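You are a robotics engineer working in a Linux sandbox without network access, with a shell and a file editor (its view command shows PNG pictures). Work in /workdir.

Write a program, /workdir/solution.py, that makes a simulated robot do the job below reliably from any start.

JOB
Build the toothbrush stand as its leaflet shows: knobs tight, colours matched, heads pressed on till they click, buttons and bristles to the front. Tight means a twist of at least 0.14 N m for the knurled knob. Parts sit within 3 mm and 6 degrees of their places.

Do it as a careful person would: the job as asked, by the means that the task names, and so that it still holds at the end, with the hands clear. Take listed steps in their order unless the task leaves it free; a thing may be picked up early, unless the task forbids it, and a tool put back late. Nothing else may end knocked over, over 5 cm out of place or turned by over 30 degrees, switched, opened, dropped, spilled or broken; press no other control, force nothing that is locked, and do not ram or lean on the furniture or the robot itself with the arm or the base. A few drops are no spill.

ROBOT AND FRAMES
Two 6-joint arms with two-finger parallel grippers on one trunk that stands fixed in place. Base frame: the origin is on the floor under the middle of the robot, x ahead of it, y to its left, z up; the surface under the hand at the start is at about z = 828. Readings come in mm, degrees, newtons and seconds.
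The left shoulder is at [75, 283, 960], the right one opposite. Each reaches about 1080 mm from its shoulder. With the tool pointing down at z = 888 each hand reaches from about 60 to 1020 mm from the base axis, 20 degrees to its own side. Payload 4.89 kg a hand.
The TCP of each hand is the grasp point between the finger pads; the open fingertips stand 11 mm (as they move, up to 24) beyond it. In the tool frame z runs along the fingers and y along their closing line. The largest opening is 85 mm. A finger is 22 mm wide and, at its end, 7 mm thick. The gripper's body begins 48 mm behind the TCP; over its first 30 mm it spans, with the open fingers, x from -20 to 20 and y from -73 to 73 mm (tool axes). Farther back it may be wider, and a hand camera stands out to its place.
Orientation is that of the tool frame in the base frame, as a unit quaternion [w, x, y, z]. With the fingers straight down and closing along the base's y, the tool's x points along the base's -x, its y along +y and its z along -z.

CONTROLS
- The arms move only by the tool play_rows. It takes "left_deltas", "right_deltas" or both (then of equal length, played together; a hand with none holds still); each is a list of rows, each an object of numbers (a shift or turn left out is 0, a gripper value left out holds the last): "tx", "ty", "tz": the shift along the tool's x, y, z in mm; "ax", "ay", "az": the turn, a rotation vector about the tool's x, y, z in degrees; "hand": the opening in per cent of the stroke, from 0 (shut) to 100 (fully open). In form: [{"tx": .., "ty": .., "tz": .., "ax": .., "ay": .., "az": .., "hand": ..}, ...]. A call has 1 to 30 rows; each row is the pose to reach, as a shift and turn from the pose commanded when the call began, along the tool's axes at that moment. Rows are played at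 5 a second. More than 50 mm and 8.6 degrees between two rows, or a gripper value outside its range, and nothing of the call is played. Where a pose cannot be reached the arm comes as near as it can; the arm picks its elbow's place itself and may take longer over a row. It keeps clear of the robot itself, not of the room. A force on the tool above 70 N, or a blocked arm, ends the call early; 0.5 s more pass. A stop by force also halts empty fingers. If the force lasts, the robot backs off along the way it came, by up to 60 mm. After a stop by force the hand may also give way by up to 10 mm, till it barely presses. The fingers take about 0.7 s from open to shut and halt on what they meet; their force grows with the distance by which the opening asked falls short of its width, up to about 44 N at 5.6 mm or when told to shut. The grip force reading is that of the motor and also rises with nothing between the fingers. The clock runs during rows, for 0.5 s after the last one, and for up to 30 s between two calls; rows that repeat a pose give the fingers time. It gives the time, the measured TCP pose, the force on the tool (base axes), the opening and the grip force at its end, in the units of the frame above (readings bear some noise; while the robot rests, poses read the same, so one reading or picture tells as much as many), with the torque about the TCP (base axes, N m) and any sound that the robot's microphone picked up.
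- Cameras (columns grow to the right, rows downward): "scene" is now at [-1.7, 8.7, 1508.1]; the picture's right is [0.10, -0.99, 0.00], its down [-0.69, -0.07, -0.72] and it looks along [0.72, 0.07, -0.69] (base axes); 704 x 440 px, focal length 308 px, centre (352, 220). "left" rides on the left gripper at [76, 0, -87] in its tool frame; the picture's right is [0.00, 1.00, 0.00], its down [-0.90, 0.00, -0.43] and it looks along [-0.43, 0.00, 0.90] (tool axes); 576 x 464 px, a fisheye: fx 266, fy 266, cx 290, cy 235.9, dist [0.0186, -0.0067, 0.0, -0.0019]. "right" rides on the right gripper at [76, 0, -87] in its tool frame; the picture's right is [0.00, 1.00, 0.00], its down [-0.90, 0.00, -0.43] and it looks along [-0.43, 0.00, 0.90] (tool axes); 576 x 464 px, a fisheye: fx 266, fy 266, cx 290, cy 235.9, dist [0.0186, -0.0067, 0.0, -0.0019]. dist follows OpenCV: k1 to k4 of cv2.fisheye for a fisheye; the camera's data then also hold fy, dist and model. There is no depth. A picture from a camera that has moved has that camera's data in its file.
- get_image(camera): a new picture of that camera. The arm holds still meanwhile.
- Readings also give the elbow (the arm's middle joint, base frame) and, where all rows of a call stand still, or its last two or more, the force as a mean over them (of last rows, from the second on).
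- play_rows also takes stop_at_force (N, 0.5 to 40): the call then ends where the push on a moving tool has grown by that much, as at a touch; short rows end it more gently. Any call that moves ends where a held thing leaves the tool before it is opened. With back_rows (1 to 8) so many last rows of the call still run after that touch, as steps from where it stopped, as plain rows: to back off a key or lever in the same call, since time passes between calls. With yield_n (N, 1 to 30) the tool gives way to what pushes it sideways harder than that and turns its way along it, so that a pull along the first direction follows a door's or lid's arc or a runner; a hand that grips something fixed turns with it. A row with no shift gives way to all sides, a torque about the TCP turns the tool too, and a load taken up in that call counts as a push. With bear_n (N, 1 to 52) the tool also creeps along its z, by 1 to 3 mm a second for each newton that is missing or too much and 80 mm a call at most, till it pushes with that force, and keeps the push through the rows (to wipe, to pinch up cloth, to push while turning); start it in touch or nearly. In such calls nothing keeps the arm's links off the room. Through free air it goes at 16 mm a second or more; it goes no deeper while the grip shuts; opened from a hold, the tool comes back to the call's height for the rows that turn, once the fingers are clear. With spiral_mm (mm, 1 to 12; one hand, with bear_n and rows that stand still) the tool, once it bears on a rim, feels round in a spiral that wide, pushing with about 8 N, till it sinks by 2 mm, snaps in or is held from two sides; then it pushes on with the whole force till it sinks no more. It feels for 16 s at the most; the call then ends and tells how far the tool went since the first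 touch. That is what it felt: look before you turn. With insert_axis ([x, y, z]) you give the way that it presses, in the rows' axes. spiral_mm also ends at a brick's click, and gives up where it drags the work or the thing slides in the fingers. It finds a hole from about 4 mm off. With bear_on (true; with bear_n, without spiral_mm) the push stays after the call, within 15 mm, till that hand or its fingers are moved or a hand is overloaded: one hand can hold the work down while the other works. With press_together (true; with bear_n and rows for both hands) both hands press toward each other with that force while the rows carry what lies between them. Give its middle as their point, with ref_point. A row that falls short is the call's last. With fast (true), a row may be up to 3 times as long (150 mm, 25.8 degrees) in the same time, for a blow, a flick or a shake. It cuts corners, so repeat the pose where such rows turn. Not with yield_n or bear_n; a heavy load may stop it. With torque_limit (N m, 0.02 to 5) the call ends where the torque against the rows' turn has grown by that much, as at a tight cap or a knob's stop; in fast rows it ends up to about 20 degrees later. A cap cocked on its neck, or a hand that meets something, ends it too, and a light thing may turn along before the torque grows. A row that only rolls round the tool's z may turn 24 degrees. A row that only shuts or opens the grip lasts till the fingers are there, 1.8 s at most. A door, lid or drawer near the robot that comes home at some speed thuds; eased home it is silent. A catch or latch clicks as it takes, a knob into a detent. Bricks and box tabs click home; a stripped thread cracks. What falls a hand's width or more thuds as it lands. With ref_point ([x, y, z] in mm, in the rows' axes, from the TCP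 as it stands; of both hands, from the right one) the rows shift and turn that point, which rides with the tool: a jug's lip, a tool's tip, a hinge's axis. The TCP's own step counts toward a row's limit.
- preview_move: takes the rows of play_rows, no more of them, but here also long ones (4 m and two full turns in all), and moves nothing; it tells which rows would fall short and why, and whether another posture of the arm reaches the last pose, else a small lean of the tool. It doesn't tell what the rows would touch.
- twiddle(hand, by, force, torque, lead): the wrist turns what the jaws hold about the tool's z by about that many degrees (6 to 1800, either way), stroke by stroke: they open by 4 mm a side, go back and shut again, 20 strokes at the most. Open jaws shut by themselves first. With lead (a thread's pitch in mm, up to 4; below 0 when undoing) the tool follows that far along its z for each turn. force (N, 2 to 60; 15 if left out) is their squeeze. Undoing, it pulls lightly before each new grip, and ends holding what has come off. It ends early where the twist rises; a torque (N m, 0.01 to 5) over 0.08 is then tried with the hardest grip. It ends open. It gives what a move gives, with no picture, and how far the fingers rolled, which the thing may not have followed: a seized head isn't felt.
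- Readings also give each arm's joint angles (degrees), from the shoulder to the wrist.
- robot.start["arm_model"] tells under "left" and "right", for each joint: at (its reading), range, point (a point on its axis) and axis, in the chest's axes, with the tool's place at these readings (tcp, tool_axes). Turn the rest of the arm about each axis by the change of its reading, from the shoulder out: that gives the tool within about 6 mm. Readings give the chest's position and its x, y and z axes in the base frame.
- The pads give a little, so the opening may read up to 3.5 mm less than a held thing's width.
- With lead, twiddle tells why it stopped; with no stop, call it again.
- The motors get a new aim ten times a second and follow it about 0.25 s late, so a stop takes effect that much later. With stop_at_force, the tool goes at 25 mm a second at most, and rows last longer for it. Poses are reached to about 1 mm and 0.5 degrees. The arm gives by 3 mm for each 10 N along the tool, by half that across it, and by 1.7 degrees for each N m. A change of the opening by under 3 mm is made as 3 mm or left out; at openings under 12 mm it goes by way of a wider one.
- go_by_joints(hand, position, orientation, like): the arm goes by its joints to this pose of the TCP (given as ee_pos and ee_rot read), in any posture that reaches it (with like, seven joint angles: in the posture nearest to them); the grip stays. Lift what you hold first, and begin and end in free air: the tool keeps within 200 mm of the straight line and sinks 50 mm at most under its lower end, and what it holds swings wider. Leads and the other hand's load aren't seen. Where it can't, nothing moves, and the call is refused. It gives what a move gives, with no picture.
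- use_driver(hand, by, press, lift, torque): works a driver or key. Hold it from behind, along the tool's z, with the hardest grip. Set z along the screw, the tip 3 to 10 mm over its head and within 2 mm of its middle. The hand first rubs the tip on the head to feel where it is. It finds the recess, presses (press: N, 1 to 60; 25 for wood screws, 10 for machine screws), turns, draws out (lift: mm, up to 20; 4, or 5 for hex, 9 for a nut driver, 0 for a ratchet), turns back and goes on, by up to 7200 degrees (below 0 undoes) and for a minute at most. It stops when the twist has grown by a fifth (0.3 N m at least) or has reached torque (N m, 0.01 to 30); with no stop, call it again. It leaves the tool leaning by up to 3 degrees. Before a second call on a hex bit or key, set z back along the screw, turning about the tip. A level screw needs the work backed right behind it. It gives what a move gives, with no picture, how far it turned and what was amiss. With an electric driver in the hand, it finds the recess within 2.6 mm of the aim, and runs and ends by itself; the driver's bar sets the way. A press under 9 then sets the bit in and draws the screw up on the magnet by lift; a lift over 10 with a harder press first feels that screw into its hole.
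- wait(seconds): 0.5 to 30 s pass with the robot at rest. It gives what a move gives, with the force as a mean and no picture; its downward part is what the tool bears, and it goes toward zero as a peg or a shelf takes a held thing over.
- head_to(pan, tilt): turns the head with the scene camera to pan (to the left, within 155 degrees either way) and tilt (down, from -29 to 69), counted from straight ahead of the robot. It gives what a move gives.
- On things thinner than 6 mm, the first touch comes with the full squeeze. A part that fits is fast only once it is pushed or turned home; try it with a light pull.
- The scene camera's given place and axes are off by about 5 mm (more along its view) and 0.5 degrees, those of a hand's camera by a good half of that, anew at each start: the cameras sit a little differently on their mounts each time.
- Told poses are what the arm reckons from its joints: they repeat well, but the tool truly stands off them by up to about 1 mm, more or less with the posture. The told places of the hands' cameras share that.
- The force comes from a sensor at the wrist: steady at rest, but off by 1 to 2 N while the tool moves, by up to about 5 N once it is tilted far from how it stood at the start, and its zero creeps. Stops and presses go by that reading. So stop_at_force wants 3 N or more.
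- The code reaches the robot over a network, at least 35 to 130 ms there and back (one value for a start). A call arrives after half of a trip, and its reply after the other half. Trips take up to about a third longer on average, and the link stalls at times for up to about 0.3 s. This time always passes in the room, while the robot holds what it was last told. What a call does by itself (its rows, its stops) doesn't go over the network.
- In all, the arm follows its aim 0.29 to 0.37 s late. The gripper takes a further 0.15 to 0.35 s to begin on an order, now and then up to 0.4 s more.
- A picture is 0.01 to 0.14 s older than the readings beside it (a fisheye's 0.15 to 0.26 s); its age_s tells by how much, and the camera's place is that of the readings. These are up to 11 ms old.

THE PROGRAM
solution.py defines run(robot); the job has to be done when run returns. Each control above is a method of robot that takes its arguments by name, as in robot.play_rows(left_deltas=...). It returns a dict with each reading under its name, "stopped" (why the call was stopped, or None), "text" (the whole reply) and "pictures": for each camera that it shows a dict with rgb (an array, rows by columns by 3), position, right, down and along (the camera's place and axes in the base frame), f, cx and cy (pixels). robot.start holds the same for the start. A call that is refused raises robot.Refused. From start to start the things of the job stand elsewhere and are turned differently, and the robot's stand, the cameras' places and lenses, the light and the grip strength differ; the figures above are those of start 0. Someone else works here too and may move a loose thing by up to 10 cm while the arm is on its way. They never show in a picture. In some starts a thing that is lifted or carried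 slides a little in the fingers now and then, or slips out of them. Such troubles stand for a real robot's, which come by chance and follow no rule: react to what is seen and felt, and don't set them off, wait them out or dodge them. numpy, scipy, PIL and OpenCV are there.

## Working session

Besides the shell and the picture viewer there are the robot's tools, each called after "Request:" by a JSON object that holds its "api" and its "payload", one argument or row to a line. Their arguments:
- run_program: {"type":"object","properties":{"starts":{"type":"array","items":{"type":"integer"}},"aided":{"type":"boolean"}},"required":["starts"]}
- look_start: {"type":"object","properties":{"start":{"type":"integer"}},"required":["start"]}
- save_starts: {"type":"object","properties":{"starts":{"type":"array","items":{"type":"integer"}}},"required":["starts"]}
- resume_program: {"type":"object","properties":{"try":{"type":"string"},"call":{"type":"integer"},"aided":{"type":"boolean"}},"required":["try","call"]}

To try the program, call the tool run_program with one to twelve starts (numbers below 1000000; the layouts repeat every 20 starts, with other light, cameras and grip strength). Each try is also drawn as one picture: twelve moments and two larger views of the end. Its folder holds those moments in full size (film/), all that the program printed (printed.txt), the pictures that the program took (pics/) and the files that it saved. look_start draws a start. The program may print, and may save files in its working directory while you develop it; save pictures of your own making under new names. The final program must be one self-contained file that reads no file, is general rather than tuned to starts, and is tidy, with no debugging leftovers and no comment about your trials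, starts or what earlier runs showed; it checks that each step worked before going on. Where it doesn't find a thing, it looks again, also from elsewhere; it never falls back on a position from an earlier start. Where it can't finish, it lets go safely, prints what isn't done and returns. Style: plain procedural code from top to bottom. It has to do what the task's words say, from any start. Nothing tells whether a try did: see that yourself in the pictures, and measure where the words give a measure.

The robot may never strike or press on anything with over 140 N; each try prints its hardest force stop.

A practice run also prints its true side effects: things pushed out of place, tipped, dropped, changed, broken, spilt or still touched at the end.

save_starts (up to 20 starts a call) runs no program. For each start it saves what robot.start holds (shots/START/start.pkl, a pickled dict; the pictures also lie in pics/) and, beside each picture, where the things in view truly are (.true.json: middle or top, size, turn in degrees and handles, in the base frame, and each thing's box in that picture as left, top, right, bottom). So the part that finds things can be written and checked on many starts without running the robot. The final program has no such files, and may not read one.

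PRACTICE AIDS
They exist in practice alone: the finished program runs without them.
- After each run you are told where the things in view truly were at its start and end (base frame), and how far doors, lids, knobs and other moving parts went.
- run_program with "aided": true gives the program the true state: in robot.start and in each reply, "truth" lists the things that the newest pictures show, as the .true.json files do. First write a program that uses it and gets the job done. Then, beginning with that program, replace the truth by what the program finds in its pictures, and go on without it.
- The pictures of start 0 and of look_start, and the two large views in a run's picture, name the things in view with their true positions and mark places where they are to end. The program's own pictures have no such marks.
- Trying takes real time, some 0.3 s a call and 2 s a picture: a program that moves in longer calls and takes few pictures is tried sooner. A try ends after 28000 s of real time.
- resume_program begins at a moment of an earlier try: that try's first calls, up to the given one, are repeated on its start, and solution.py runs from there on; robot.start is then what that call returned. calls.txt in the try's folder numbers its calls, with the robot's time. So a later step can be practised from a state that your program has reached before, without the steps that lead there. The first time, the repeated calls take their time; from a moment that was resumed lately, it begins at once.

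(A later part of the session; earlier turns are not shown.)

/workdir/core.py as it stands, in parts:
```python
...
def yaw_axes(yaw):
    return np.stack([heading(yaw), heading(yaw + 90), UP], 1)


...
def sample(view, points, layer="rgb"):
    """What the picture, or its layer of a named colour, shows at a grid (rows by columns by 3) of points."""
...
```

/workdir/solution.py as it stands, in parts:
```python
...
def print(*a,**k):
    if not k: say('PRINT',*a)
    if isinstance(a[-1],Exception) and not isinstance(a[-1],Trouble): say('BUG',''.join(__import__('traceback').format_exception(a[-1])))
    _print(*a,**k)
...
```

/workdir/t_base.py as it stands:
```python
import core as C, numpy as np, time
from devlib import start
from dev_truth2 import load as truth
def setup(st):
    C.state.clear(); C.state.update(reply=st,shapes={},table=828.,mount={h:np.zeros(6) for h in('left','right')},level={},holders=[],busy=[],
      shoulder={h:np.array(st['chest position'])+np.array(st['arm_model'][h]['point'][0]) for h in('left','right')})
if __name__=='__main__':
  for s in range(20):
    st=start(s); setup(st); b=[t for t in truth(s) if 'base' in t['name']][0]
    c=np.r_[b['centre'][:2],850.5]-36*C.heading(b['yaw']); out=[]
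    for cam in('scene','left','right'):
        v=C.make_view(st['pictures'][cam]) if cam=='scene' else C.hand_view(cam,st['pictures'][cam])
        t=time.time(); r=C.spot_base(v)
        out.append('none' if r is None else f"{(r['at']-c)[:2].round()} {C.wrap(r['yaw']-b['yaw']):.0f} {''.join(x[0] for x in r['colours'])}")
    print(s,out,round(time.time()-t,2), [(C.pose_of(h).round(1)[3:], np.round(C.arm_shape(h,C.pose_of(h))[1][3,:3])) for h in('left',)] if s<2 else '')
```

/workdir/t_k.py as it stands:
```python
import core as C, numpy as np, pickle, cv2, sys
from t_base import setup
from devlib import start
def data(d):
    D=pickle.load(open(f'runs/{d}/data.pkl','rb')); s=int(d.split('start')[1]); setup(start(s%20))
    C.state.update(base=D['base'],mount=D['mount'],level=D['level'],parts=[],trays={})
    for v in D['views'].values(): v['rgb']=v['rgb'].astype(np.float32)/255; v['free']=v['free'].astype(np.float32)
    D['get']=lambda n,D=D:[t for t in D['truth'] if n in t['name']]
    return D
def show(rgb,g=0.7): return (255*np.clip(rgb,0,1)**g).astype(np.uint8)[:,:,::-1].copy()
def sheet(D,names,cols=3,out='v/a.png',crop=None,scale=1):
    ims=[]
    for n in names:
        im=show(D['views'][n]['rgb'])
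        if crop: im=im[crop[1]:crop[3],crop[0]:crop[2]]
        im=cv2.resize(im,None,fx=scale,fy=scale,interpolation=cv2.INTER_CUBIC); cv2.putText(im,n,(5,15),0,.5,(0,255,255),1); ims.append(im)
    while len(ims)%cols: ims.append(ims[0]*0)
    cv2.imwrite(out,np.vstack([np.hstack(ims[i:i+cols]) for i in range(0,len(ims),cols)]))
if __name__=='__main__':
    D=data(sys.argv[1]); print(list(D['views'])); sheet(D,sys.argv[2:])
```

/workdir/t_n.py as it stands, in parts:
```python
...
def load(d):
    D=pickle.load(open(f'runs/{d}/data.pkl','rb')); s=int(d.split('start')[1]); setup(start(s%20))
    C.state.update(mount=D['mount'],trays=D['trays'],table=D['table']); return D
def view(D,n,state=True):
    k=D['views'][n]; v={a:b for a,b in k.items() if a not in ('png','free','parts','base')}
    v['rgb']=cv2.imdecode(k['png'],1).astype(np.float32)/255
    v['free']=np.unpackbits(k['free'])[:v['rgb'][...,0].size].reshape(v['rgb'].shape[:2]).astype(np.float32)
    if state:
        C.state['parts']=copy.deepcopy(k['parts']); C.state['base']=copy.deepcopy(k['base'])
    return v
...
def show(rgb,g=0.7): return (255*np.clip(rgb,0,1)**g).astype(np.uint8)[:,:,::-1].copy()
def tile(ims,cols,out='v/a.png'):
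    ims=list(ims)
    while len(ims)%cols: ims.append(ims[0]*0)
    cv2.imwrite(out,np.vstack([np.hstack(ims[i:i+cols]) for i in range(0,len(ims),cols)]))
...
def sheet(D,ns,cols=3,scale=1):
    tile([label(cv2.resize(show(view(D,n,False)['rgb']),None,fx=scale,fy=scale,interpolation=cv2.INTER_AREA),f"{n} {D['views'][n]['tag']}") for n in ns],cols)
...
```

Request:
{"api": "run_program", "payload": {
  "starts": [105,106,102,100],
  "aided": true
}}

```text
start 105: the program ran to its end; ended at 812 s after 371 calls; force stops 0; side effects: none; picture: runs/024_start105/film.png
truly, at the start (base frame, mm): toothbrush stand base middle [764.0, 83.0, 876.0], turned 80.0 degrees; spacer tube middle [689.0, 491.0, 859.0], turned -87.0 degrees; spacer tube middle [758.0, 470.0, 859.0], turned 120.0 degrees; bamboo rack plate middle [813.0, 408.0, 850.0], turned -87.0 degrees; rinsing beaker middle [694.0, 362.0, 874.0], turned 88.0 degrees; blue brush handle middle [814.0, -271.0, 907.0], turned -90.0 degrees; pink brush handle middle [814.0, -147.0, 907.0], turned -90.0 degrees; green brush handle middle [814.0, -333.0, 907.0], turned -90.0 degrees; orange brush handle middle [814.0, -209.0, 907.0], turned -90.0 degrees; knurled knob middle [692.0, 431.0, 841.0], turned -87.0 degrees; knurled knob middle [739.0, 429.0, 841.0], turned -105.0 degrees; blue brush head middle [717.0, -209.0, 866.0], turned -90.0 degrees; pink brush head middle [717.0, -333.0, 866.0], turned -90.0 degrees; green brush head middle [717.0, -147.0, 866.0], turned -90.0 degrees; orange brush head middle [717.0, -271.0, 866.0], turned -90.0 degrees; stand parts tray middle [748.0, 404.0, 837.0], turned -87.0 degrees
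truly, at the end (base frame, mm): toothbrush stand base middle [765.0, 82.0, 876.0], turned 80.0 degrees; spacer tube middle [741.0, -58.0, 877.0], turned -88.0 degrees; spacer tube middle [777.0, 150.0, 877.0], turned 122.0 degrees; bamboo rack plate middle [760.0, 46.0, 909.0], turned -100.0 degrees; rinsing beaker middle [785.0, 202.0, 892.0], turned 43.0 degrees; blue brush handle middle [748.0, -21.0, 925.0], turned 80.0 degrees; pink brush handle middle [755.0, 23.0, 925.0], turned 80.0 degrees; green brush handle middle [763.0, 68.0, 925.0], turned 79.0 degrees; orange brush handle middle [771.0, 113.0, 925.0], turned 81.0 degrees; knurled knob middle [741.0, -58.0, 922.0], turned -59.0 degrees; knurled knob middle [777.0, 151.0, 922.0], turned -127.0 degrees; blue brush head middle [750.0, -21.0, 1014.0], turned 81.0 degrees; pink brush head middle [757.0, 23.0, 1014.0], turned 80.0 degrees; green brush head middle [765.0, 68.0, 1015.0], turned 80.0 degrees; orange brush head middle [773.0, 112.0, 1014.0], turned 81.0 degrees
The stand is built.

start 106: the program ran to its end; ended at 804 s after 385 calls; force stops 0; side effects: none; picture: runs/024_start106/film.png
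truly, at the start (base frame, mm): toothbrush stand base middle [717.0, 39.0, 876.0], turned 61.0 degrees; spacer tube middle [644.0, 333.0, 859.0], turned 118.0 degrees; spacer tube middle [626.0, 415.0, 859.0], turned -129.0 degrees; bamboo rack plate middle [779.0, 350.0, 850.0], turned -90.0 degrees; rinsing beaker middle [646.0, 272.0, 874.0], turned -174.0 degrees; blue brush handle middle [774.0, -343.0, 907.0], turned -92.0 degrees; pink brush handle middle [778.0, -219.0, 907.0], turned -92.0 degrees; green brush handle middle [772.0, -405.0, 907.0], turned -92.0 degrees; orange brush handle middle [776.0, -281.0, 907.0], turned -92.0 degrees; knurled knob middle [659.0, 380.0, 841.0], turned -90.0 degrees; knurled knob middle [714.0, 380.0, 841.0], turned -90.0 degrees; blue brush head middle [679.0, -278.0, 866.0], turned -92.0 degrees; pink brush head middle [675.0, -402.0, 866.0], turned -92.0 degrees; green brush head middle [681.0, -216.0, 866.0], turned -92.0 degrees; orange brush head middle [677.0, -340.0, 866.0], turned -92.0 degrees; toothbrush tray middle [725.0, -310.0, 841.0], turned -92.0 degrees
truly, at the end (base frame, mm): toothbrush stand base middle [717.0, 39.0, 876.0], turned 62.0 degrees; spacer tube middle [751.0, 100.0, 877.0], turned 163.0 degrees; spacer tube middle [650.0, -86.0, 877.0], turned -134.0 degrees; bamboo rack plate middle [701.0, 7.0, 909.0], turned -119.0 degrees; rinsing beaker middle [775.0, 145.0, 892.0], turned -174.0 degrees; blue brush handle middle [667.0, -53.0, 925.0], turned 61.0 degrees; pink brush handle middle [690.0, -12.0, 925.0], turned 62.0 degrees; green brush handle middle [711.0, 27.0, 925.0], turned 62.0 degrees; orange brush handle middle [733.0, 67.0, 925.0], turned 61.0 degrees; knurled knob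 middle [650.0, -86.0, 922.0], turned -104.0 degrees; knurled knob middle [751.0, 100.0, 922.0], turned -93.0 degrees; blue brush head middle [669.0, -54.0, 1014.0], turned 61.0 degrees; pink brush head middle [691.0, -13.0, 1014.0], turned 62.0 degrees; green brush head middle [713.0, 26.0, 1014.0], turned 62.0 degrees; orange brush head middle [734.0, 66.0, 1014.0], turned 61.0 degrees
Mishap: the knob is not where it was
The stand is built.

start 102: the program ran to its end; ended at 747 s after 342 calls; force stops 0; side effects: none; picture: runs/024_start102/film.png
truly, at the start (base frame, mm): toothbrush stand base middle [778.0, 24.0, 876.0], turned -88.0 degrees; spacer tube middle [696.0, 456.0, 859.0], turned -92.0 degrees; spacer tube middle [777.0, 463.0, 859.0], turned -164.0 degrees; bamboo rack plate middle [835.0, 358.0, 850.0], turned -88.0 degrees; rinsing beaker middle [713.0, 313.0, 874.0], turned -47.0 degrees; blue brush handle middle [810.0, -336.0, 907.0], turned -92.0 degrees; pink brush handle middle [813.0, -212.0, 907.0], turned -92.0 degrees; green brush handle middle [808.0, -398.0, 907.0], turned -92.0 degrees; orange brush handle middle [812.0, -274.0, 907.0], turned -92.0 degrees; knurled knob middle [714.0, 383.0, 841.0], turned -88.0 degrees; knurled knob middle [769.0, 385.0, 841.0], turned -88.0 degrees; blue brush head middle [715.0, -271.0, 866.0], turned -92.0 degrees; pink brush head middle [711.0, -395.0, 866.0], turned -92.0 degrees; green brush head middle [717.0, -209.0, 866.0], turned -92.0 degrees; orange brush head middle [713.0, -333.0, 866.0], turned -92.0 degrees; stand parts tray middle [771.0, 355.0, 837.0], turned -88.0 degrees
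truly, at the end (base frame, mm): toothbrush stand base middle [778.0, 24.0, 876.0], turned -88.0 degrees; spacer tube middle [775.0, 166.0, 877.0], turned -47.0 degrees; spacer tube middle [780.0, -46.0, 877.0], turned 166.0 degrees; bamboo rack plate middle [777.0, 60.0, 909.0], turned -88.0 degrees; rinsing beaker middle [782.0, -99.0, 892.0], turned -77.0 degrees; blue brush handle middle [775.0, 127.0, 925.0], turned -88.0 degrees; pink brush handle middle [777.0, 82.0, 925.0], turned -88.0 degrees; green brush handle middle [779.0, 38.0, 925.0], turned -88.0 degrees; orange brush handle middle [779.0, -8.0, 925.0], turned -87.0 degrees; knurled knob middle [780.0, -46.0, 922.0], turned -116.0 degrees; knurled knob middle [774.0, 166.0, 922.0], turned -95.0 degrees; blue brush head middle [773.0, 127.0, 1014.0], turned -88.0 degrees; pink brush head middle [775.0, 82.0, 1014.0], turned -88.0 degrees; green brush head middle [777.0, 37.0, 1014.0], turned -88.0 degrees; orange brush head middle [777.0, -8.0, 1014.0], turned -88.0 degrees
Mishap: the knob is not where it was
The stand is built.

start 100: the program ran to its end; ended at 663 s after 310 calls; force stops 0; side effects: none; picture: runs/024_start100/film.png
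truly, at the start (base frame, mm): toothbrush stand base middle [659.0, 78.0, 876.0], turned -86.0 degrees; spacer tube middle [650.0, 508.0, 859.0], turned -160.0 degrees; spacer tube middle [627.0, 396.0, 859.0], turned 177.0 degrees; bamboo rack plate middle [743.0, 390.0, 850.0], turned -94.0 degrees; rinsing beaker middle [632.0, 307.0, 874.0], turned 148.0 degrees; blue brush handle middle [699.0, -291.0, 907.0], turned -88.0 degrees; pink brush handle middle [694.0, -168.0, 907.0], turned -88.0 degrees; green brush handle middle [702.0, -353.0, 907.0], turned -88.0 degrees; orange brush handle middle [696.0, -229.0, 907.0], turned -88.0 degrees; knurled knob middle [625.0, 428.0, 841.0], turned -94.0 degrees; knurled knob middle [680.0, 424.0, 841.0], turned -94.0 degrees; blue brush head middle [599.0, -234.0, 866.0], turned -88.0 degrees; pink brush head middle [605.0, -357.0, 866.0], turned -88.0 degrees; green brush head middle [597.0, -172.0, 866.0], turned -88.0 degrees; orange brush head middle [602.0, -296.0, 866.0], turned -88.0 degrees; toothbrush tray middle [648.0, -263.0, 841.0], turned -88.0 degrees
truly, at the end (base frame, mm): toothbrush stand base middle [660.0, 78.0, 876.0], turned -86.0 degrees; spacer tube middle [651.0, 220.0, 877.0], turned -175.0 degrees; spacer tube middle [664.0, 8.0, 877.0], turned -173.0 degrees; bamboo rack plate middle [658.0, 114.0, 909.0], turned -86.0 degrees; rinsing beaker middle [668.0, -44.0, 892.0], turned -166.0 degrees; blue brush handle middle [653.0, 182.0, 925.0], turned -84.0 degrees; pink brush handle middle [656.0, 137.0, 925.0], turned -86.0 degrees; green brush handle middle [659.0, 92.0, 925.0], turned -87.0 degrees; orange brush handle middle [662.0, 47.0, 925.0], turned -86.0 degrees; knurled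 knob middle [664.0, 8.0, 922.0], turned -92.0 degrees; knurled knob middle [650.0, 220.0, 922.0], turned -92.0 degrees; blue brush head middle [652.0, 182.0, 1014.0], turned -86.0 degrees; pink brush head middle [654.0, 137.0, 1014.0], turned -86.0 degrees; green brush head middle [658.0, 92.0, 1014.0], turned -86.0 degrees; orange brush head middle [661.0, 47.0, 1014.0], turned -86.0 degrees; toothbrush tray middle [648.0, -263.0, 841.0], turned -88.0 degrees
The stand is built.
```

```bash
cd /workdir; for s in 105 106 102 100; do echo == $s; grep -E "BUG|PRINT|label|RECOVER|examined|  !" runs/024_start$s/out.txt | cut -c1-150; done; ls runs/024_start105; cat runs/024_start105/printed.txt
```

```text
== 105
 497.4  label 0.9 err [0.3, -0.0, -0.5] yaw 0.4 lean 0.0/0 v44
 539.0  label 4.9 err [0.4, -0.3, -0.5] yaw -0.6 lean 0.0/0 v47
 563.8  label -2.4 err [-0.6, -0.3, -0.5] yaw -1.0 lean 0.0/0 v48
 602.2  label -1.1 err [-0.4, 0.3, -0.5] yaw -0.6 lean 0.0/0 v51
 649.9  label -0.8 err [0.9, -0.5, -0.5] yaw -0.3 lean 0.0/0 v56
 812.3 PRINT The stand is built.
== 106
 313.1   ! take the knob is not where it was 
 313.1 PRINT Mishap: the knob is not where it was
 313.1 RECOVER [660.0, 380.2, 893.9, -0.1, -0.3] F=[0.1, 0.7, 0.3] op=39.9
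 349.5  examined True err [0.9, -0.0, 0.1] yaw 1.0 lean 0.0/0 [0.0, -0.0, 1.0]
 514.8  label -0.6 err [-0.6, -1.2, 0.6] yaw -0.9 lean 0.0/0 v59
 553.4  label -0.6 err [-0.8, -0.3, 0.6] yaw -1.0 lean 0.0/0 v62
 589.0  label -0.0 err [-0.5, -0.9, 0.6] yaw -0.3 lean 0.0/0 v65
 627.5  label -0.9 err [-0.2, -0.8, 0.6] yaw -0.1 lean 0.0/0 v68
 803.9 PRINT The stand is built.
== 102
 168.8   ! take the knob is not where it was 
 168.8 PRINT Mishap: the knob is not where it was
 168.8 RECOVER [770.0, 384.6, 894.3, -0.1, -0.1] F=[-0.1, -0.5, -0.3] op=40.0
 204.9  examined True err [-0.1, -0.5, -0.1] yaw 4.0 lean 0.0/0 [0.0, -0.0, 1.0]
 489.8  label 0.2 err [-0.0, -0.7, 0.4] yaw 0.1 lean 0.0/0 v48
 523.2  label 0.8 err [0.2, -1.4, 0.4] yaw 0.8 lean 0.0/0 v51
 555.6  label 0.8 err [-0.3, -1.4, 0.4] yaw 0.8 lean 0.0/0 v54
 584.8  label 0.9 err [0.2, -0.9, 0.4] yaw -0.2 lean 0.0/0 v57
 746.9 PRINT The stand is built.
== 100
 428.4  label 2.3 err [0.8, -0.8, 0.6] yaw -0.0 lean 0.0/0 v40
 457.3  label 0.2 err [0.8, -0.6, 0.6] yaw -0.0 lean 0.0/0 v43
 488.6  label 0.1 err [1.1, -0.9, 0.6] yaw 0.8 lean 0.0/0 v46
 517.1  label 0.7 err [1.0, -1.0, 0.6] yaw 0.3 lean 0.0/0 v49
 663.2 PRINT The stand is built.
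calls.txt
data.pkl
film
film.png
out.txt
pics
printed.txt
solution.py
The stand is built.
```

View /workdir/runs/024_start105/film.png

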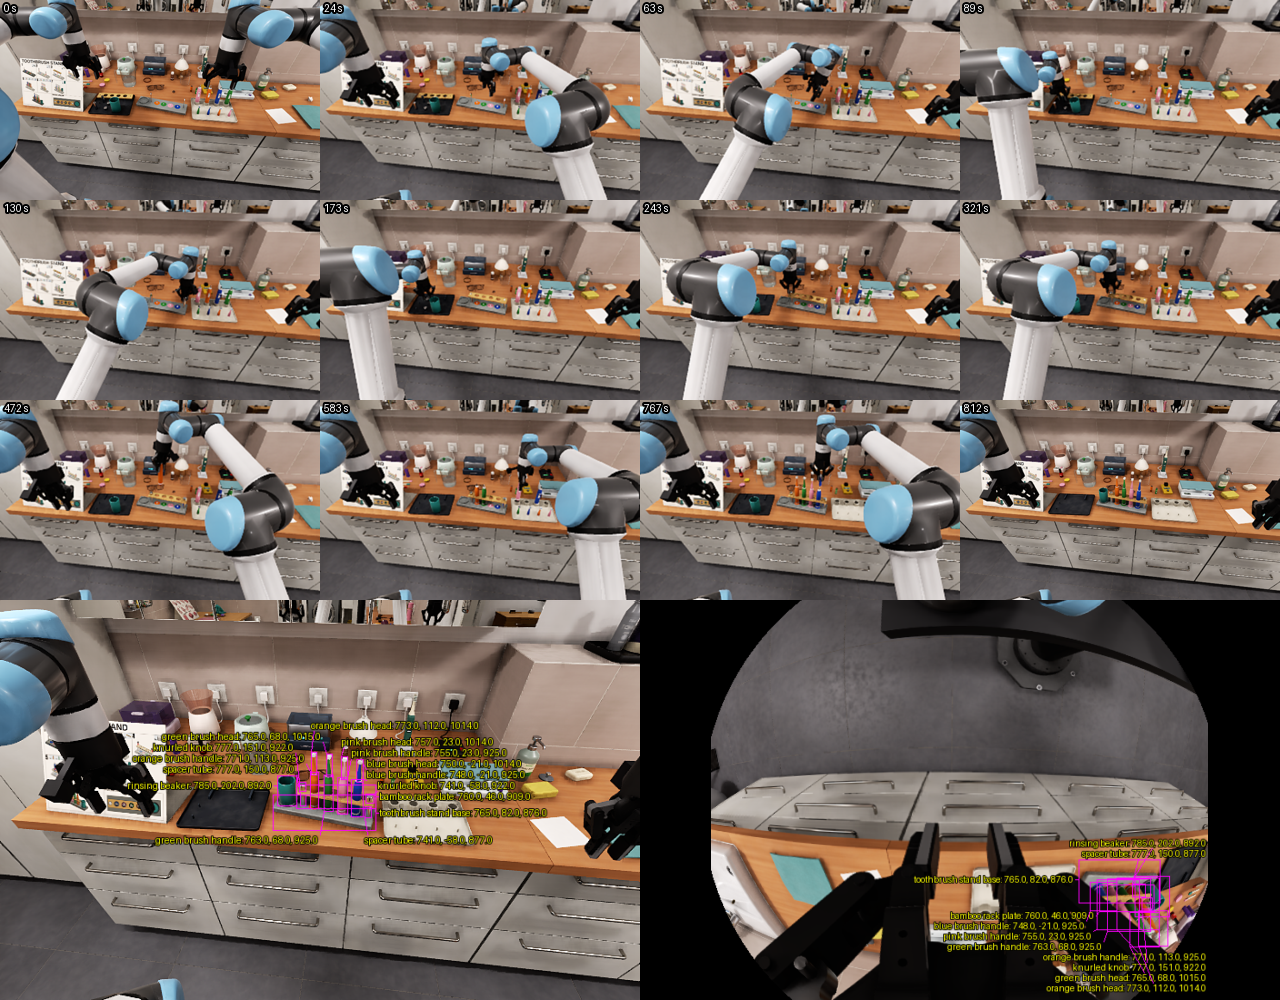

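```bash
cd /workdir; ls v | head -50; cat t_leaf.py | head -30; cat t_n.py
```

```text
a.png
b.png
rand.txt
sc0.png
sc12.png
sc18.png
sc6.png
from t_k import *
for d in ['006_start4','007_start8','007_start12','007_start17','007_start18']:
    D=data(d); V=D['views']
    tray=C.spot_tray([V['La']],C.on_base(36)+[0,280,0],'black'); print([C.room_beside([V[n]],tray) for n in('La','Lb','Lc')])
import core as C, numpy as np, pickle, cv2, sys, copy
from t_base import setup
from devlib import start
def load(d):
    D=pickle.load(open(f'runs/{d}/data.pkl','rb')); s=int(d.split('start')[1]); setup(start(s%20))
    C.state.update(mount=D['mount'],trays=D['trays'],table=D['table']); return D
def view(D,n,state=True):
    k=D['views'][n]; v={a:b for a,b in k.items() if a not in ('png','free','parts','base')}
    v['rgb']=cv2.imdecode(k['png'],1).astype(np.float32)/255
    v['free']=np.unpackbits(k['free'])[:v['rgb'][...,0].size].reshape(v['rgb'].shape[:2]).astype(np.float32)
    if state:
        C.state['parts']=copy.deepcopy(k['parts']); C.state['base']=copy.deepcopy(k['base'])
    return v
def cur(D,n): return C.state['parts'][D['views'][n]['part']]
def show(rgb,g=0.7): return (255*np.clip(rgb,0,1)**g).astype(np.uint8)[:,:,::-1].copy()
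def tile(ims,cols,out='v/a.png'):
    ims=list(ims)
    while len(ims)%cols: ims.append(ims[0]*0)
    cv2.imwrite(out,np.vstack([np.hstack(ims[i:i+cols]) for i in range(0,len(ims),cols)]))
def label(im,t): cv2.putText(im,str(t),(5,15),0,.5,(0,255,255),1); return im
def sheet(D,ns,cols=3,scale=1):
    tile([label(cv2.resize(show(view(D,n,False)['rgb']),None,fx=scale,fy=scale,interpolation=cv2.INTER_AREA),f"{n} {D['views'][n]['tag']}") for n in ns],cols)
def draw(v,outline,at,axes,reach=2,k=3,w=190,h=240):
    im=cv2.resize(show(v['rgb']),None,fx=k,fy=k,interpolation=cv2.INTER_CUBIC); P=[]
    for s in outline(v,at,axes):
        if not len(s[0]): continue
        n,o,f,sight=C.find_edges(v,s,reach)
        for p,q,ok in zip(C.project(v,s[0]),C.project(v,s[0]+n*o[:,None]),f):
            cv2.circle(im,tuple(((p+.5)*k).astype(int)),1,(0,0,255),-1); P.append((p+.5)*k)
            if ok: cv2.circle(im,tuple(((q+.5)*k).astype(int)),1,(0,255,255),-1)
    c=np.clip((np.min(P,0)+np.max(P,0))/2,(w,h),np.array(im.shape[1::-1])-(w,h)).astype(int); return im[c[1]-h:c[1]+h,c[0]-w:c[0]+w].copy()
def tr(v,part):
    c=[t for t in (v['truth'] or []) if part['kind'] in t['name'] and part.get('colour','') in t['name'] and 'tray' not in t['name']]
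    if not c: return None
    mid=part['at']+part['axes'][:,2]*C.SIZE[part['kind']][1]/2
    return min(c,key=lambda t:np.linalg.norm(t['centre']-mid))
def named(v,n): return [t for t in (v['truth'] or []) if n in t['name']]
if __name__=='__main__':
    D=load(sys.argv[1]); sheet(D,[int(a) for a in sys.argv[2:]])
```

```bash
cd /workdir; cat > t_y.py <<'E'
from t_n import *
D=load('024_start105')
for n,k in enumerate(D['views']): print(n,k['hand'],k['tag'],end=' | ')
# leaflet from the left tray looks
tray=D['trays']['left']; A=C.yaw_axes(tray['yaw']); L=A@C.Rotation.from_euler('x',90-C.LEAFLET_LEAN,degrees=True).as_matrix()
ims=[]
for n in (20,21,22,23):
    v=view(D,n); o=tray['at']+A@(-200-tray['room'],-130,0)
    u,w=np.meshgrid(np.arange(-220,220,.7),np.arange(300,-10,-.7)); g=o+u[...,None]*L[:,0]+w[...,None]*L[:,1]
    ims.append(show(C.sample(v,g)))
tile(ims,2)
sheet(D,[44,51,56,len(D['views'])-1],2); import shutil; shutil.copy('v/a.png','v/b.png'); tile(ims,2)
E
python3 t_y.py
```

```text
0 right look_around/calibrate | 1 right look_around/calibrate | 2 right look_around/calibrate | 3 right look_around/calibrate | 4 right look_around/calibrate | 5 right look_around/calibrate | 6 right look_around/calibrate | 7 right look_around/calibrate | 8 right look_around/survey_tray | 9 right look_around/survey_tray | 10 right look_around/survey_tray | 11 right look_around/survey_tray | 12 left look_around/calibrate | 13 left look_around/calibrate | 14 left look_around/calibrate | 15 left look_around/calibrate | 16 left look_around/calibrate | 17 left look_around/calibrate | 18 left look_around/calibrate | 19 left look_around/calibrate | 20 left look_around/survey_tray | 21 left look_around/survey_tray | 22 left look_around/survey_tray | 23 left look_around/survey_tray | 24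 left look_again/take | 25 left hover/insert | 26 left advance/install | 27 left look_again/take | 28 left hover/insert | 29 left insert/advance | 30 left advance/install | 31 left look_again/take | 32 left hover/insert | 33 left plate_starts/insert | 34 left advance/install | 35 left look_again/take | 36 left hover/insert | 37 left insert/advance | 38 left look_again/take | 39 left hover/insert | 40 left insert/advance | 41 right look_again/take | 42 right hover/insert | 43 right insert/advance | 44 left side_view/face_front | 45 right look_again/take | 46 right hover/insert | 47 right side_view/face_front | 48 right side_view/face_front | 49 right look_again/take | 50 right hover/insert | 51 right side_view/face_front | 52 right look_again/take | 53 right hover/insert | 54 right look_around/locate_stand | 55 right hover/insert | 56 right side_view/face_front | 57 right look_again/take | 58 right hover/insert | 59 right advance/install | 60 right look_again/take | 61 right hover/insert | 62 right advance/install | 63 right look_again/take | 64 right hover/insert | 65 right advance/install | 66 right look_again/take | 67 right hover/insert | 68 right advance/install | 69 left look_again/take | 70 left hover/insert | 71 left advance/install | 72 left look_around/locate_stand | 
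```

View /workdir/v/a.png

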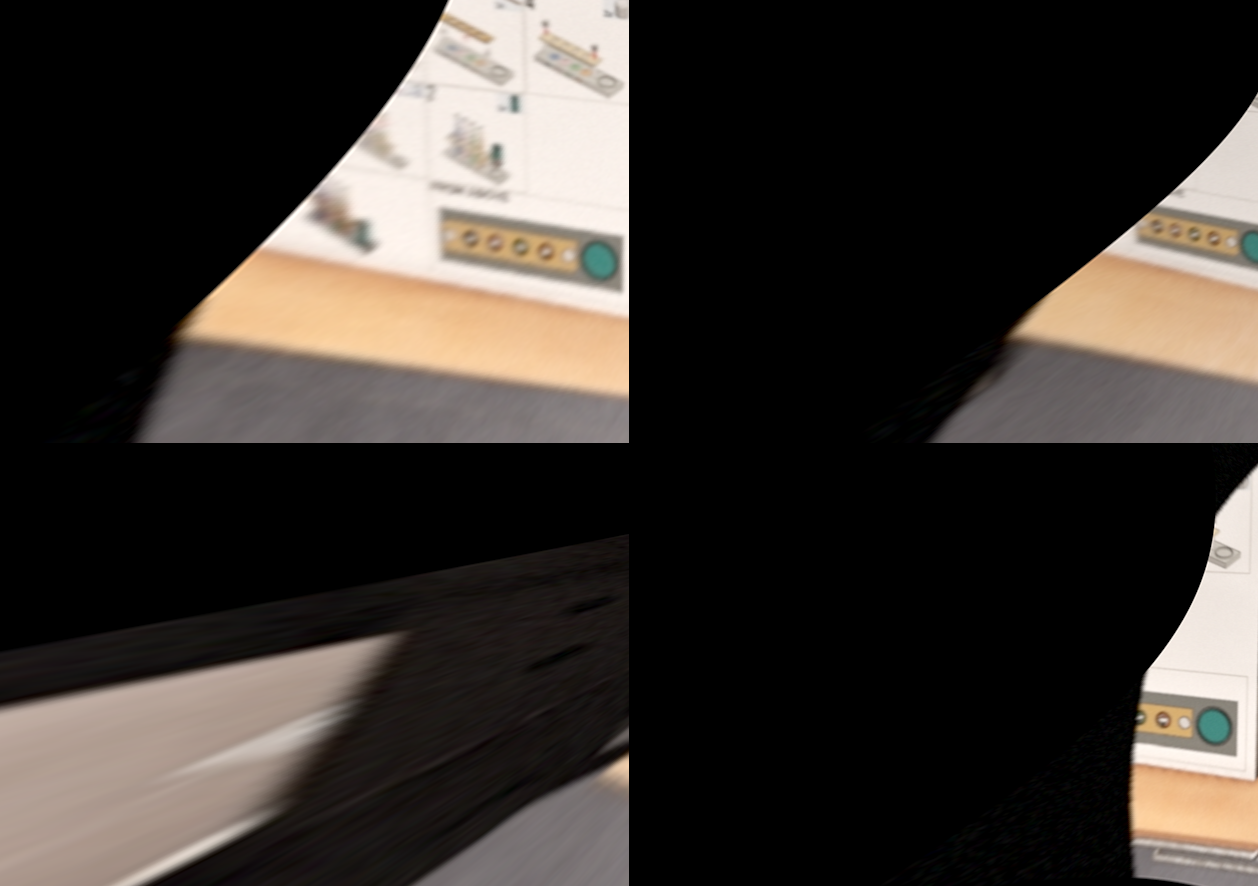

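View /workdir/v/b.png

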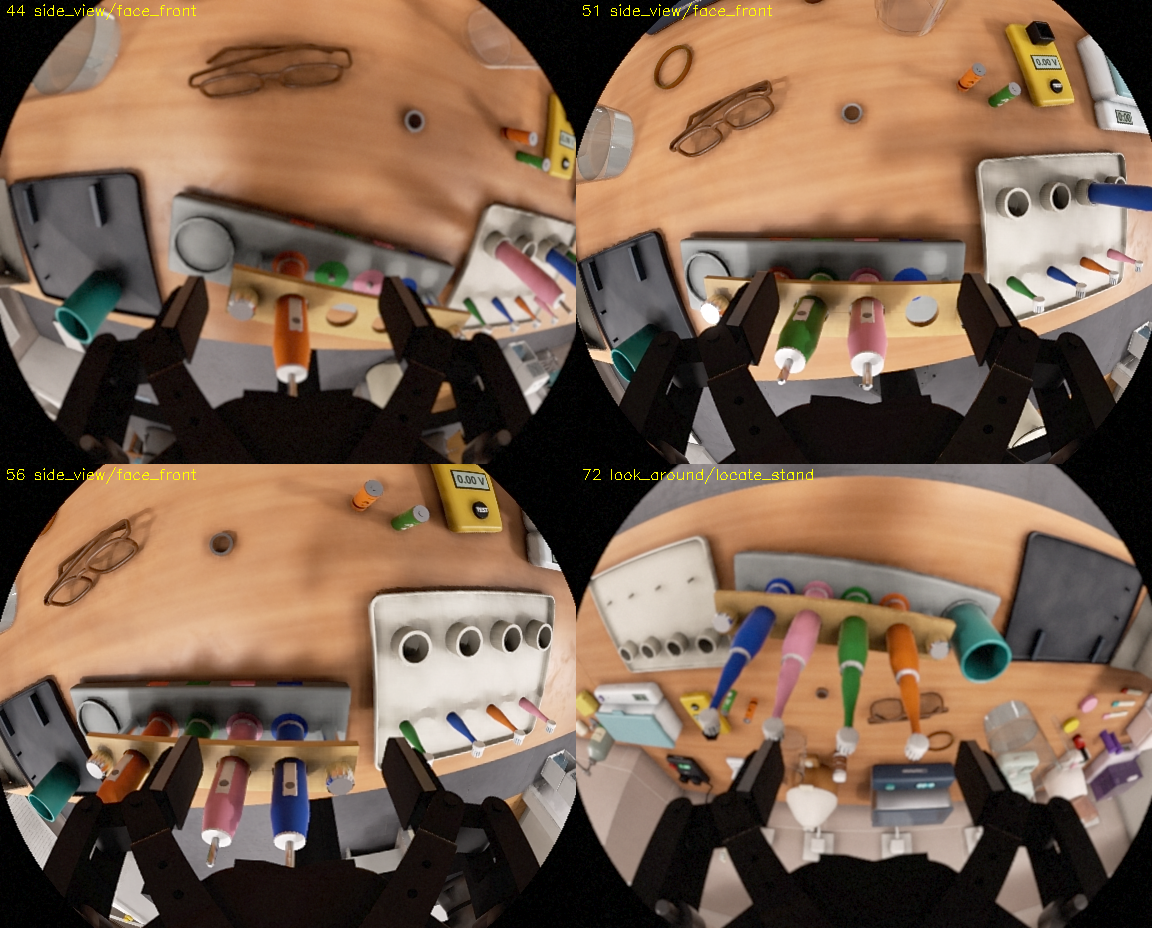

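Request:
{"api": "run_program", "payload": {
  "starts": [104,112,113,117],
  "aided": true
}}

```text
start 104: the program ran to its end; ended at 794 s after 370 calls; force stops 0; side effects: none; picture: runs/025_start104/film.png
truly, at the start (base frame, mm): toothbrush stand base middle [840.0, -65.0, 876.0], turned -97.0 degrees; spacer tube middle [723.0, 373.0, 859.0], turned 148.0 degrees; spacer tube middle [784.0, 355.0, 859.0], turned -117.0 degrees; bamboo rack plate middle [873.0, 252.0, 850.0], turned -92.0 degrees; rinsing beaker middle [781.0, 157.0, 874.0], turned -8.0 degrees; blue brush handle middle [871.0, -433.0, 907.0], turned -88.0 degrees; pink brush handle middle [868.0, -309.0, 907.0], turned -88.0 degrees; green brush handle middle [873.0, -495.0, 907.0], turned -88.0 degrees; orange brush handle middle [869.0, -371.0, 907.0], turned -88.0 degrees; knurled knob middle [760.0, 266.0, 841.0], turned -27.0 degrees; knurled knob middle [806.0, 270.0, 841.0], turned 80.0 degrees; blue brush head middle [773.0, -374.0, 866.0], turned -88.0 degrees; pink brush head middle [776.0, -498.0, 866.0], turned -88.0 degrees; green brush head middle [771.0, -312.0, 866.0], turned -88.0 degrees; orange brush head middle [774.0, -436.0, 866.0], turned -88.0 degrees; stand parts tray middle [808.0, 254.0, 837.0], turned -92.0 degrees
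truly, at the end (base frame, mm): toothbrush stand base middle [841.0, -66.0, 876.0], turned -97.0 degrees; spacer tube middle [832.0, -136.0, 877.0], turned 149.0 degrees; spacer tube middle [858.0, 75.0, 877.0], turned -118.0 degrees; bamboo rack plate middle [846.0, -31.0, 909.0], turned -97.0 degrees; rinsing beaker middle [826.0, -188.0, 892.0], turned 23.0 degrees; blue brush handle middle [854.0, 37.0, 925.0], turned -96.0 degrees; pink brush handle middle [848.0, -8.0, 925.0], turned -97.0 degrees; green brush handle middle [843.0, -53.0, 925.0], turned -99.0 degrees; orange brush handle middle [837.0, -98.0, 925.0], turned -97.0 degrees; knurled knob middle [832.0, -135.0, 922.0], turned -27.0 degrees; knurled knob middle [858.0, 75.0, 922.0], turned 77.0 degrees; blue brush head middle [852.0, 37.0, 1014.0], turned -97.0 degrees; pink brush head middle [846.0, -8.0, 1014.0], turned -97.0 degrees; green brush head middle [841.0, -53.0, 1014.0], turned -97.0 degrees; orange brush head middle [835.0, -98.0, 1014.0], turned -97.0 degrees
Mishap: the left hand was stopped: stopped in row 6 (left hand): the held thing left the tool; the commanded pose is now the measured one
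The stand is built.

start 112: the program ran to its end; ended at 654 s after 322 calls; force stops 0; side effects: none; picture: runs/025_start112/film.png
truly, at the start (base frame, mm): toothbrush stand base middle [643.0, 29.0, 876.0], turned -84.0 degrees; spacer tube middle [599.0, 324.0, 859.0], turned 39.0 degrees; spacer tube middle [625.0, 285.0, 859.0], turned 123.0 degrees; bamboo rack plate middle [685.0, 343.0, 850.0], turned -94.0 degrees; rinsing beaker middle [555.0, 261.0, 874.0], turned 151.0 degrees; blue brush handle middle [671.0, -329.0, 907.0], turned -90.0 degrees; pink brush handle middle [671.0, -205.0, 907.0], turned -90.0 degrees; green brush handle middle [670.0, -391.0, 907.0], turned -90.0 degrees; orange brush handle middle [671.0, -267.0, 907.0], turned -90.0 degrees; knurled knob middle [568.0, 382.0, 841.0], turned -94.0 degrees; knurled knob middle [623.0, 378.0, 841.0], turned -94.0 degrees; blue brush head middle [574.0, -266.0, 866.0], turned -90.0 degrees; pink brush head middle [574.0, -390.0, 866.0], turned -90.0 degrees; green brush head middle [574.0, -204.0, 866.0], turned -90.0 degrees; orange brush head middle [574.0, -328.0, 866.0], turned -90.0 degrees; stand parts tray middle [620.0, 348.0, 837.0], turned -94.0 degrees
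truly, at the end (base frame, mm): toothbrush stand base middle [643.0, 30.0, 876.0], turned -84.0 degrees; spacer tube middle [650.0, -40.0, 877.0], turned 40.0 degrees; spacer tube middle [628.0, 171.0, 877.0], turned 121.0 degrees; bamboo rack plate middle [640.0, 66.0, 909.0], turned -84.0 degrees; rinsing beaker middle [656.0, -92.0, 892.0], turned -163.0 degrees; blue brush handle middle [633.0, 133.0, 925.0], turned -84.0 degrees; pink brush handle middle [638.0, 89.0, 925.0], turned -84.0 degrees; green brush handle middle [642.0, 44.0, 925.0], turned -85.0 degrees; orange brush handle middle [647.0, -1.0, 925.0], turned -85.0 degrees; knurled knob middle [650.0, -40.0, 922.0], turned -94.0 degrees; knurled knob middle [629.0, 171.0, 922.0], turned -93.0 degrees; blue brush head middle [631.0, 133.0, 1014.0], turned -84.0 degrees; pink brush head middle [636.0, 89.0, 1014.0], turned -84.0 degrees; green brush head middle [640.0, 44.0, 1014.0], turned -85.0 degrees; orange brush head middle [645.0, -1.0, 1014.0], turned -84.0 degrees; stand parts tray middle [620.0, 348.0, 837.0], turned -94.0 degrees
The stand is built.

start 113: the program ran to its end; ended at 848 s after 452 calls; force stops 0; side effects: none; picture: runs/025_start113/film.png
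truly, at the start (base frame, mm): toothbrush stand base middle [738.0, 121.0, 876.0], turned -86.0 degrees; spacer tube middle [647.0, 439.0, 859.0], turned 85.0 degrees; spacer tube middle [632.0, 546.0, 860.0], turned 157.0 degrees; bamboo rack plate middle [795.0, 460.0, 850.0], turned -90.0 degrees; rinsing beaker middle [690.0, 365.0, 874.0], turned -132.0 degrees; blue brush handle middle [748.0, -241.0, 907.0], turned -94.0 degrees; pink brush handle middle [756.0, -117.0, 907.0], turned -94.0 degrees; green brush handle middle [745.0, -303.0, 907.0], turned -94.0 degrees; orange brush handle middle [752.0, -179.0, 907.0], turned -94.0 degrees; knurled knob middle [675.0, 490.0, 841.0], turned -90.0 degrees; knurled knob middle [730.0, 490.0, 841.0], turned -90.0 degrees; blue brush head middle [656.0, -173.0, 866.0], turned -94.0 degrees; pink brush head middle [648.0, -297.0, 866.0], turned -94.0 degrees; green brush head middle [659.0, -111.0, 866.0], turned -94.0 degrees; orange brush head middle [652.0, -235.0, 866.0], turned -94.0 degrees; toothbrush tray middle [700.0, -207.0, 841.0], turned -94.0 degrees
truly, at the end (base frame, mm): toothbrush stand base middle [738.0, 121.0, 876.0], turned -86.0 degrees; spacer tube middle [727.0, 262.0, 877.0], turned 73.0 degrees; spacer tube middle [743.0, 51.0, 877.0], turned 161.0 degrees; bamboo rack plate middle [735.0, 156.0, 909.0], turned -85.0 degrees; rinsing beaker middle [747.0, -2.0, 892.0], turned -80.0 degrees; blue brush handle middle [730.0, 223.0, 925.0], turned -83.0 degrees; pink brush handle middle [734.0, 178.0, 925.0], turned -86.0 degrees; green brush handle middle [737.0, 134.0, 925.0], turned -85.0 degrees; orange brush handle middle [741.0, 90.0, 925.0], turned -86.0 degrees; knurled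 knob middle [743.0, 51.0, 922.0], turned -92.0 degrees; knurled knob middle [727.0, 262.0, 922.0], turned -85.0 degrees; blue brush head middle [729.0, 223.0, 1014.0], turned -86.0 degrees; pink brush head middle [732.0, 178.0, 1014.0], turned -85.0 degrees; green brush head middle [735.0, 134.0, 1014.0], turned -86.0 degrees; orange brush head middle [739.0, 90.0, 1014.0], turned -86.0 degrees
The stand is built.

start 117: the program ran to its end; ended at 744 s after 353 calls; force stops 0; side effects: none; picture: runs/025_start117/film.png
truly, at the start (base frame, mm): toothbrush stand base middle [656.0, 17.0, 876.0], turned 128.0 degrees; spacer tube middle [626.0, 454.0, 859.0], turned -99.0 degrees; spacer tube middle [669.0, 351.0, 859.0], turned 86.0 degrees; bamboo rack plate middle [731.0, 346.0, 850.0], turned -99.0 degrees; rinsing beaker middle [594.0, 311.0, 874.0], turned -132.0 degrees; blue brush handle middle [721.0, -332.0, 907.0], turned -84.0 degrees; pink brush handle middle [709.0, -209.0, 907.0], turned -84.0 degrees; green brush handle middle [727.0, -394.0, 907.0], turned -84.0 degrees; orange brush handle middle [715.0, -271.0, 907.0], turned -84.0 degrees; knurled knob middle [600.0, 412.0, 841.0], turned -157.0 degrees; knurled knob middle [674.0, 404.0, 841.0], turned 110.0 degrees; blue brush head middle [618.0, -280.0, 866.0], turned -84.0 degrees; pink brush head middle [631.0, -404.0, 866.0], turned -84.0 degrees; green brush head middle [612.0, -219.0, 866.0], turned -84.0 degrees; orange brush head middle [624.0, -342.0, 866.0], turned -84.0 degrees; toothbrush tray middle [668.0, -306.0, 841.0], turned -84.0 degrees
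truly, at the end (base frame, mm): toothbrush stand base middle [656.0, 17.0, 876.0], turned 128.0 degrees; spacer tube middle [742.0, -95.0, 877.0], turned -97.0 degrees; spacer tube middle [613.0, 73.0, 877.0], turned 89.0 degrees; bamboo rack plate middle [678.0, -11.0, 909.0], turned -52.0 degrees; rinsing beaker middle [581.0, 115.0, 892.0], turned -132.0 degrees; blue brush handle middle [719.0, -64.0, 925.0], turned 127.0 degrees; pink brush handle middle [691.0, -28.0, 925.0], turned 128.0 degrees; green brush handle middle [664.0, 7.0, 925.0], turned 127.0 degrees; orange brush handle middle [637.0, 43.0, 925.0], turned 127.0 degrees; knurled knob middle [742.0, -95.0, 922.0], turned -157.0 degrees; knurled knob middle [613.0, 73.0, 922.0], turned 89.0 degrees; blue brush head middle [720.0, -63.0, 1014.0], turned 128.0 degrees; pink brush head middle [693.0, -27.0, 1015.0], turned 128.0 degrees; green brush head middle [665.0, 8.0, 1014.0], turned 128.0 degrees; orange brush head middle [638.0, 44.0, 1014.0], turned 128.0 degrees; stand parts tray middle [666.0, 356.0, 837.0], turned -99.0 degrees
The stand is built.
```

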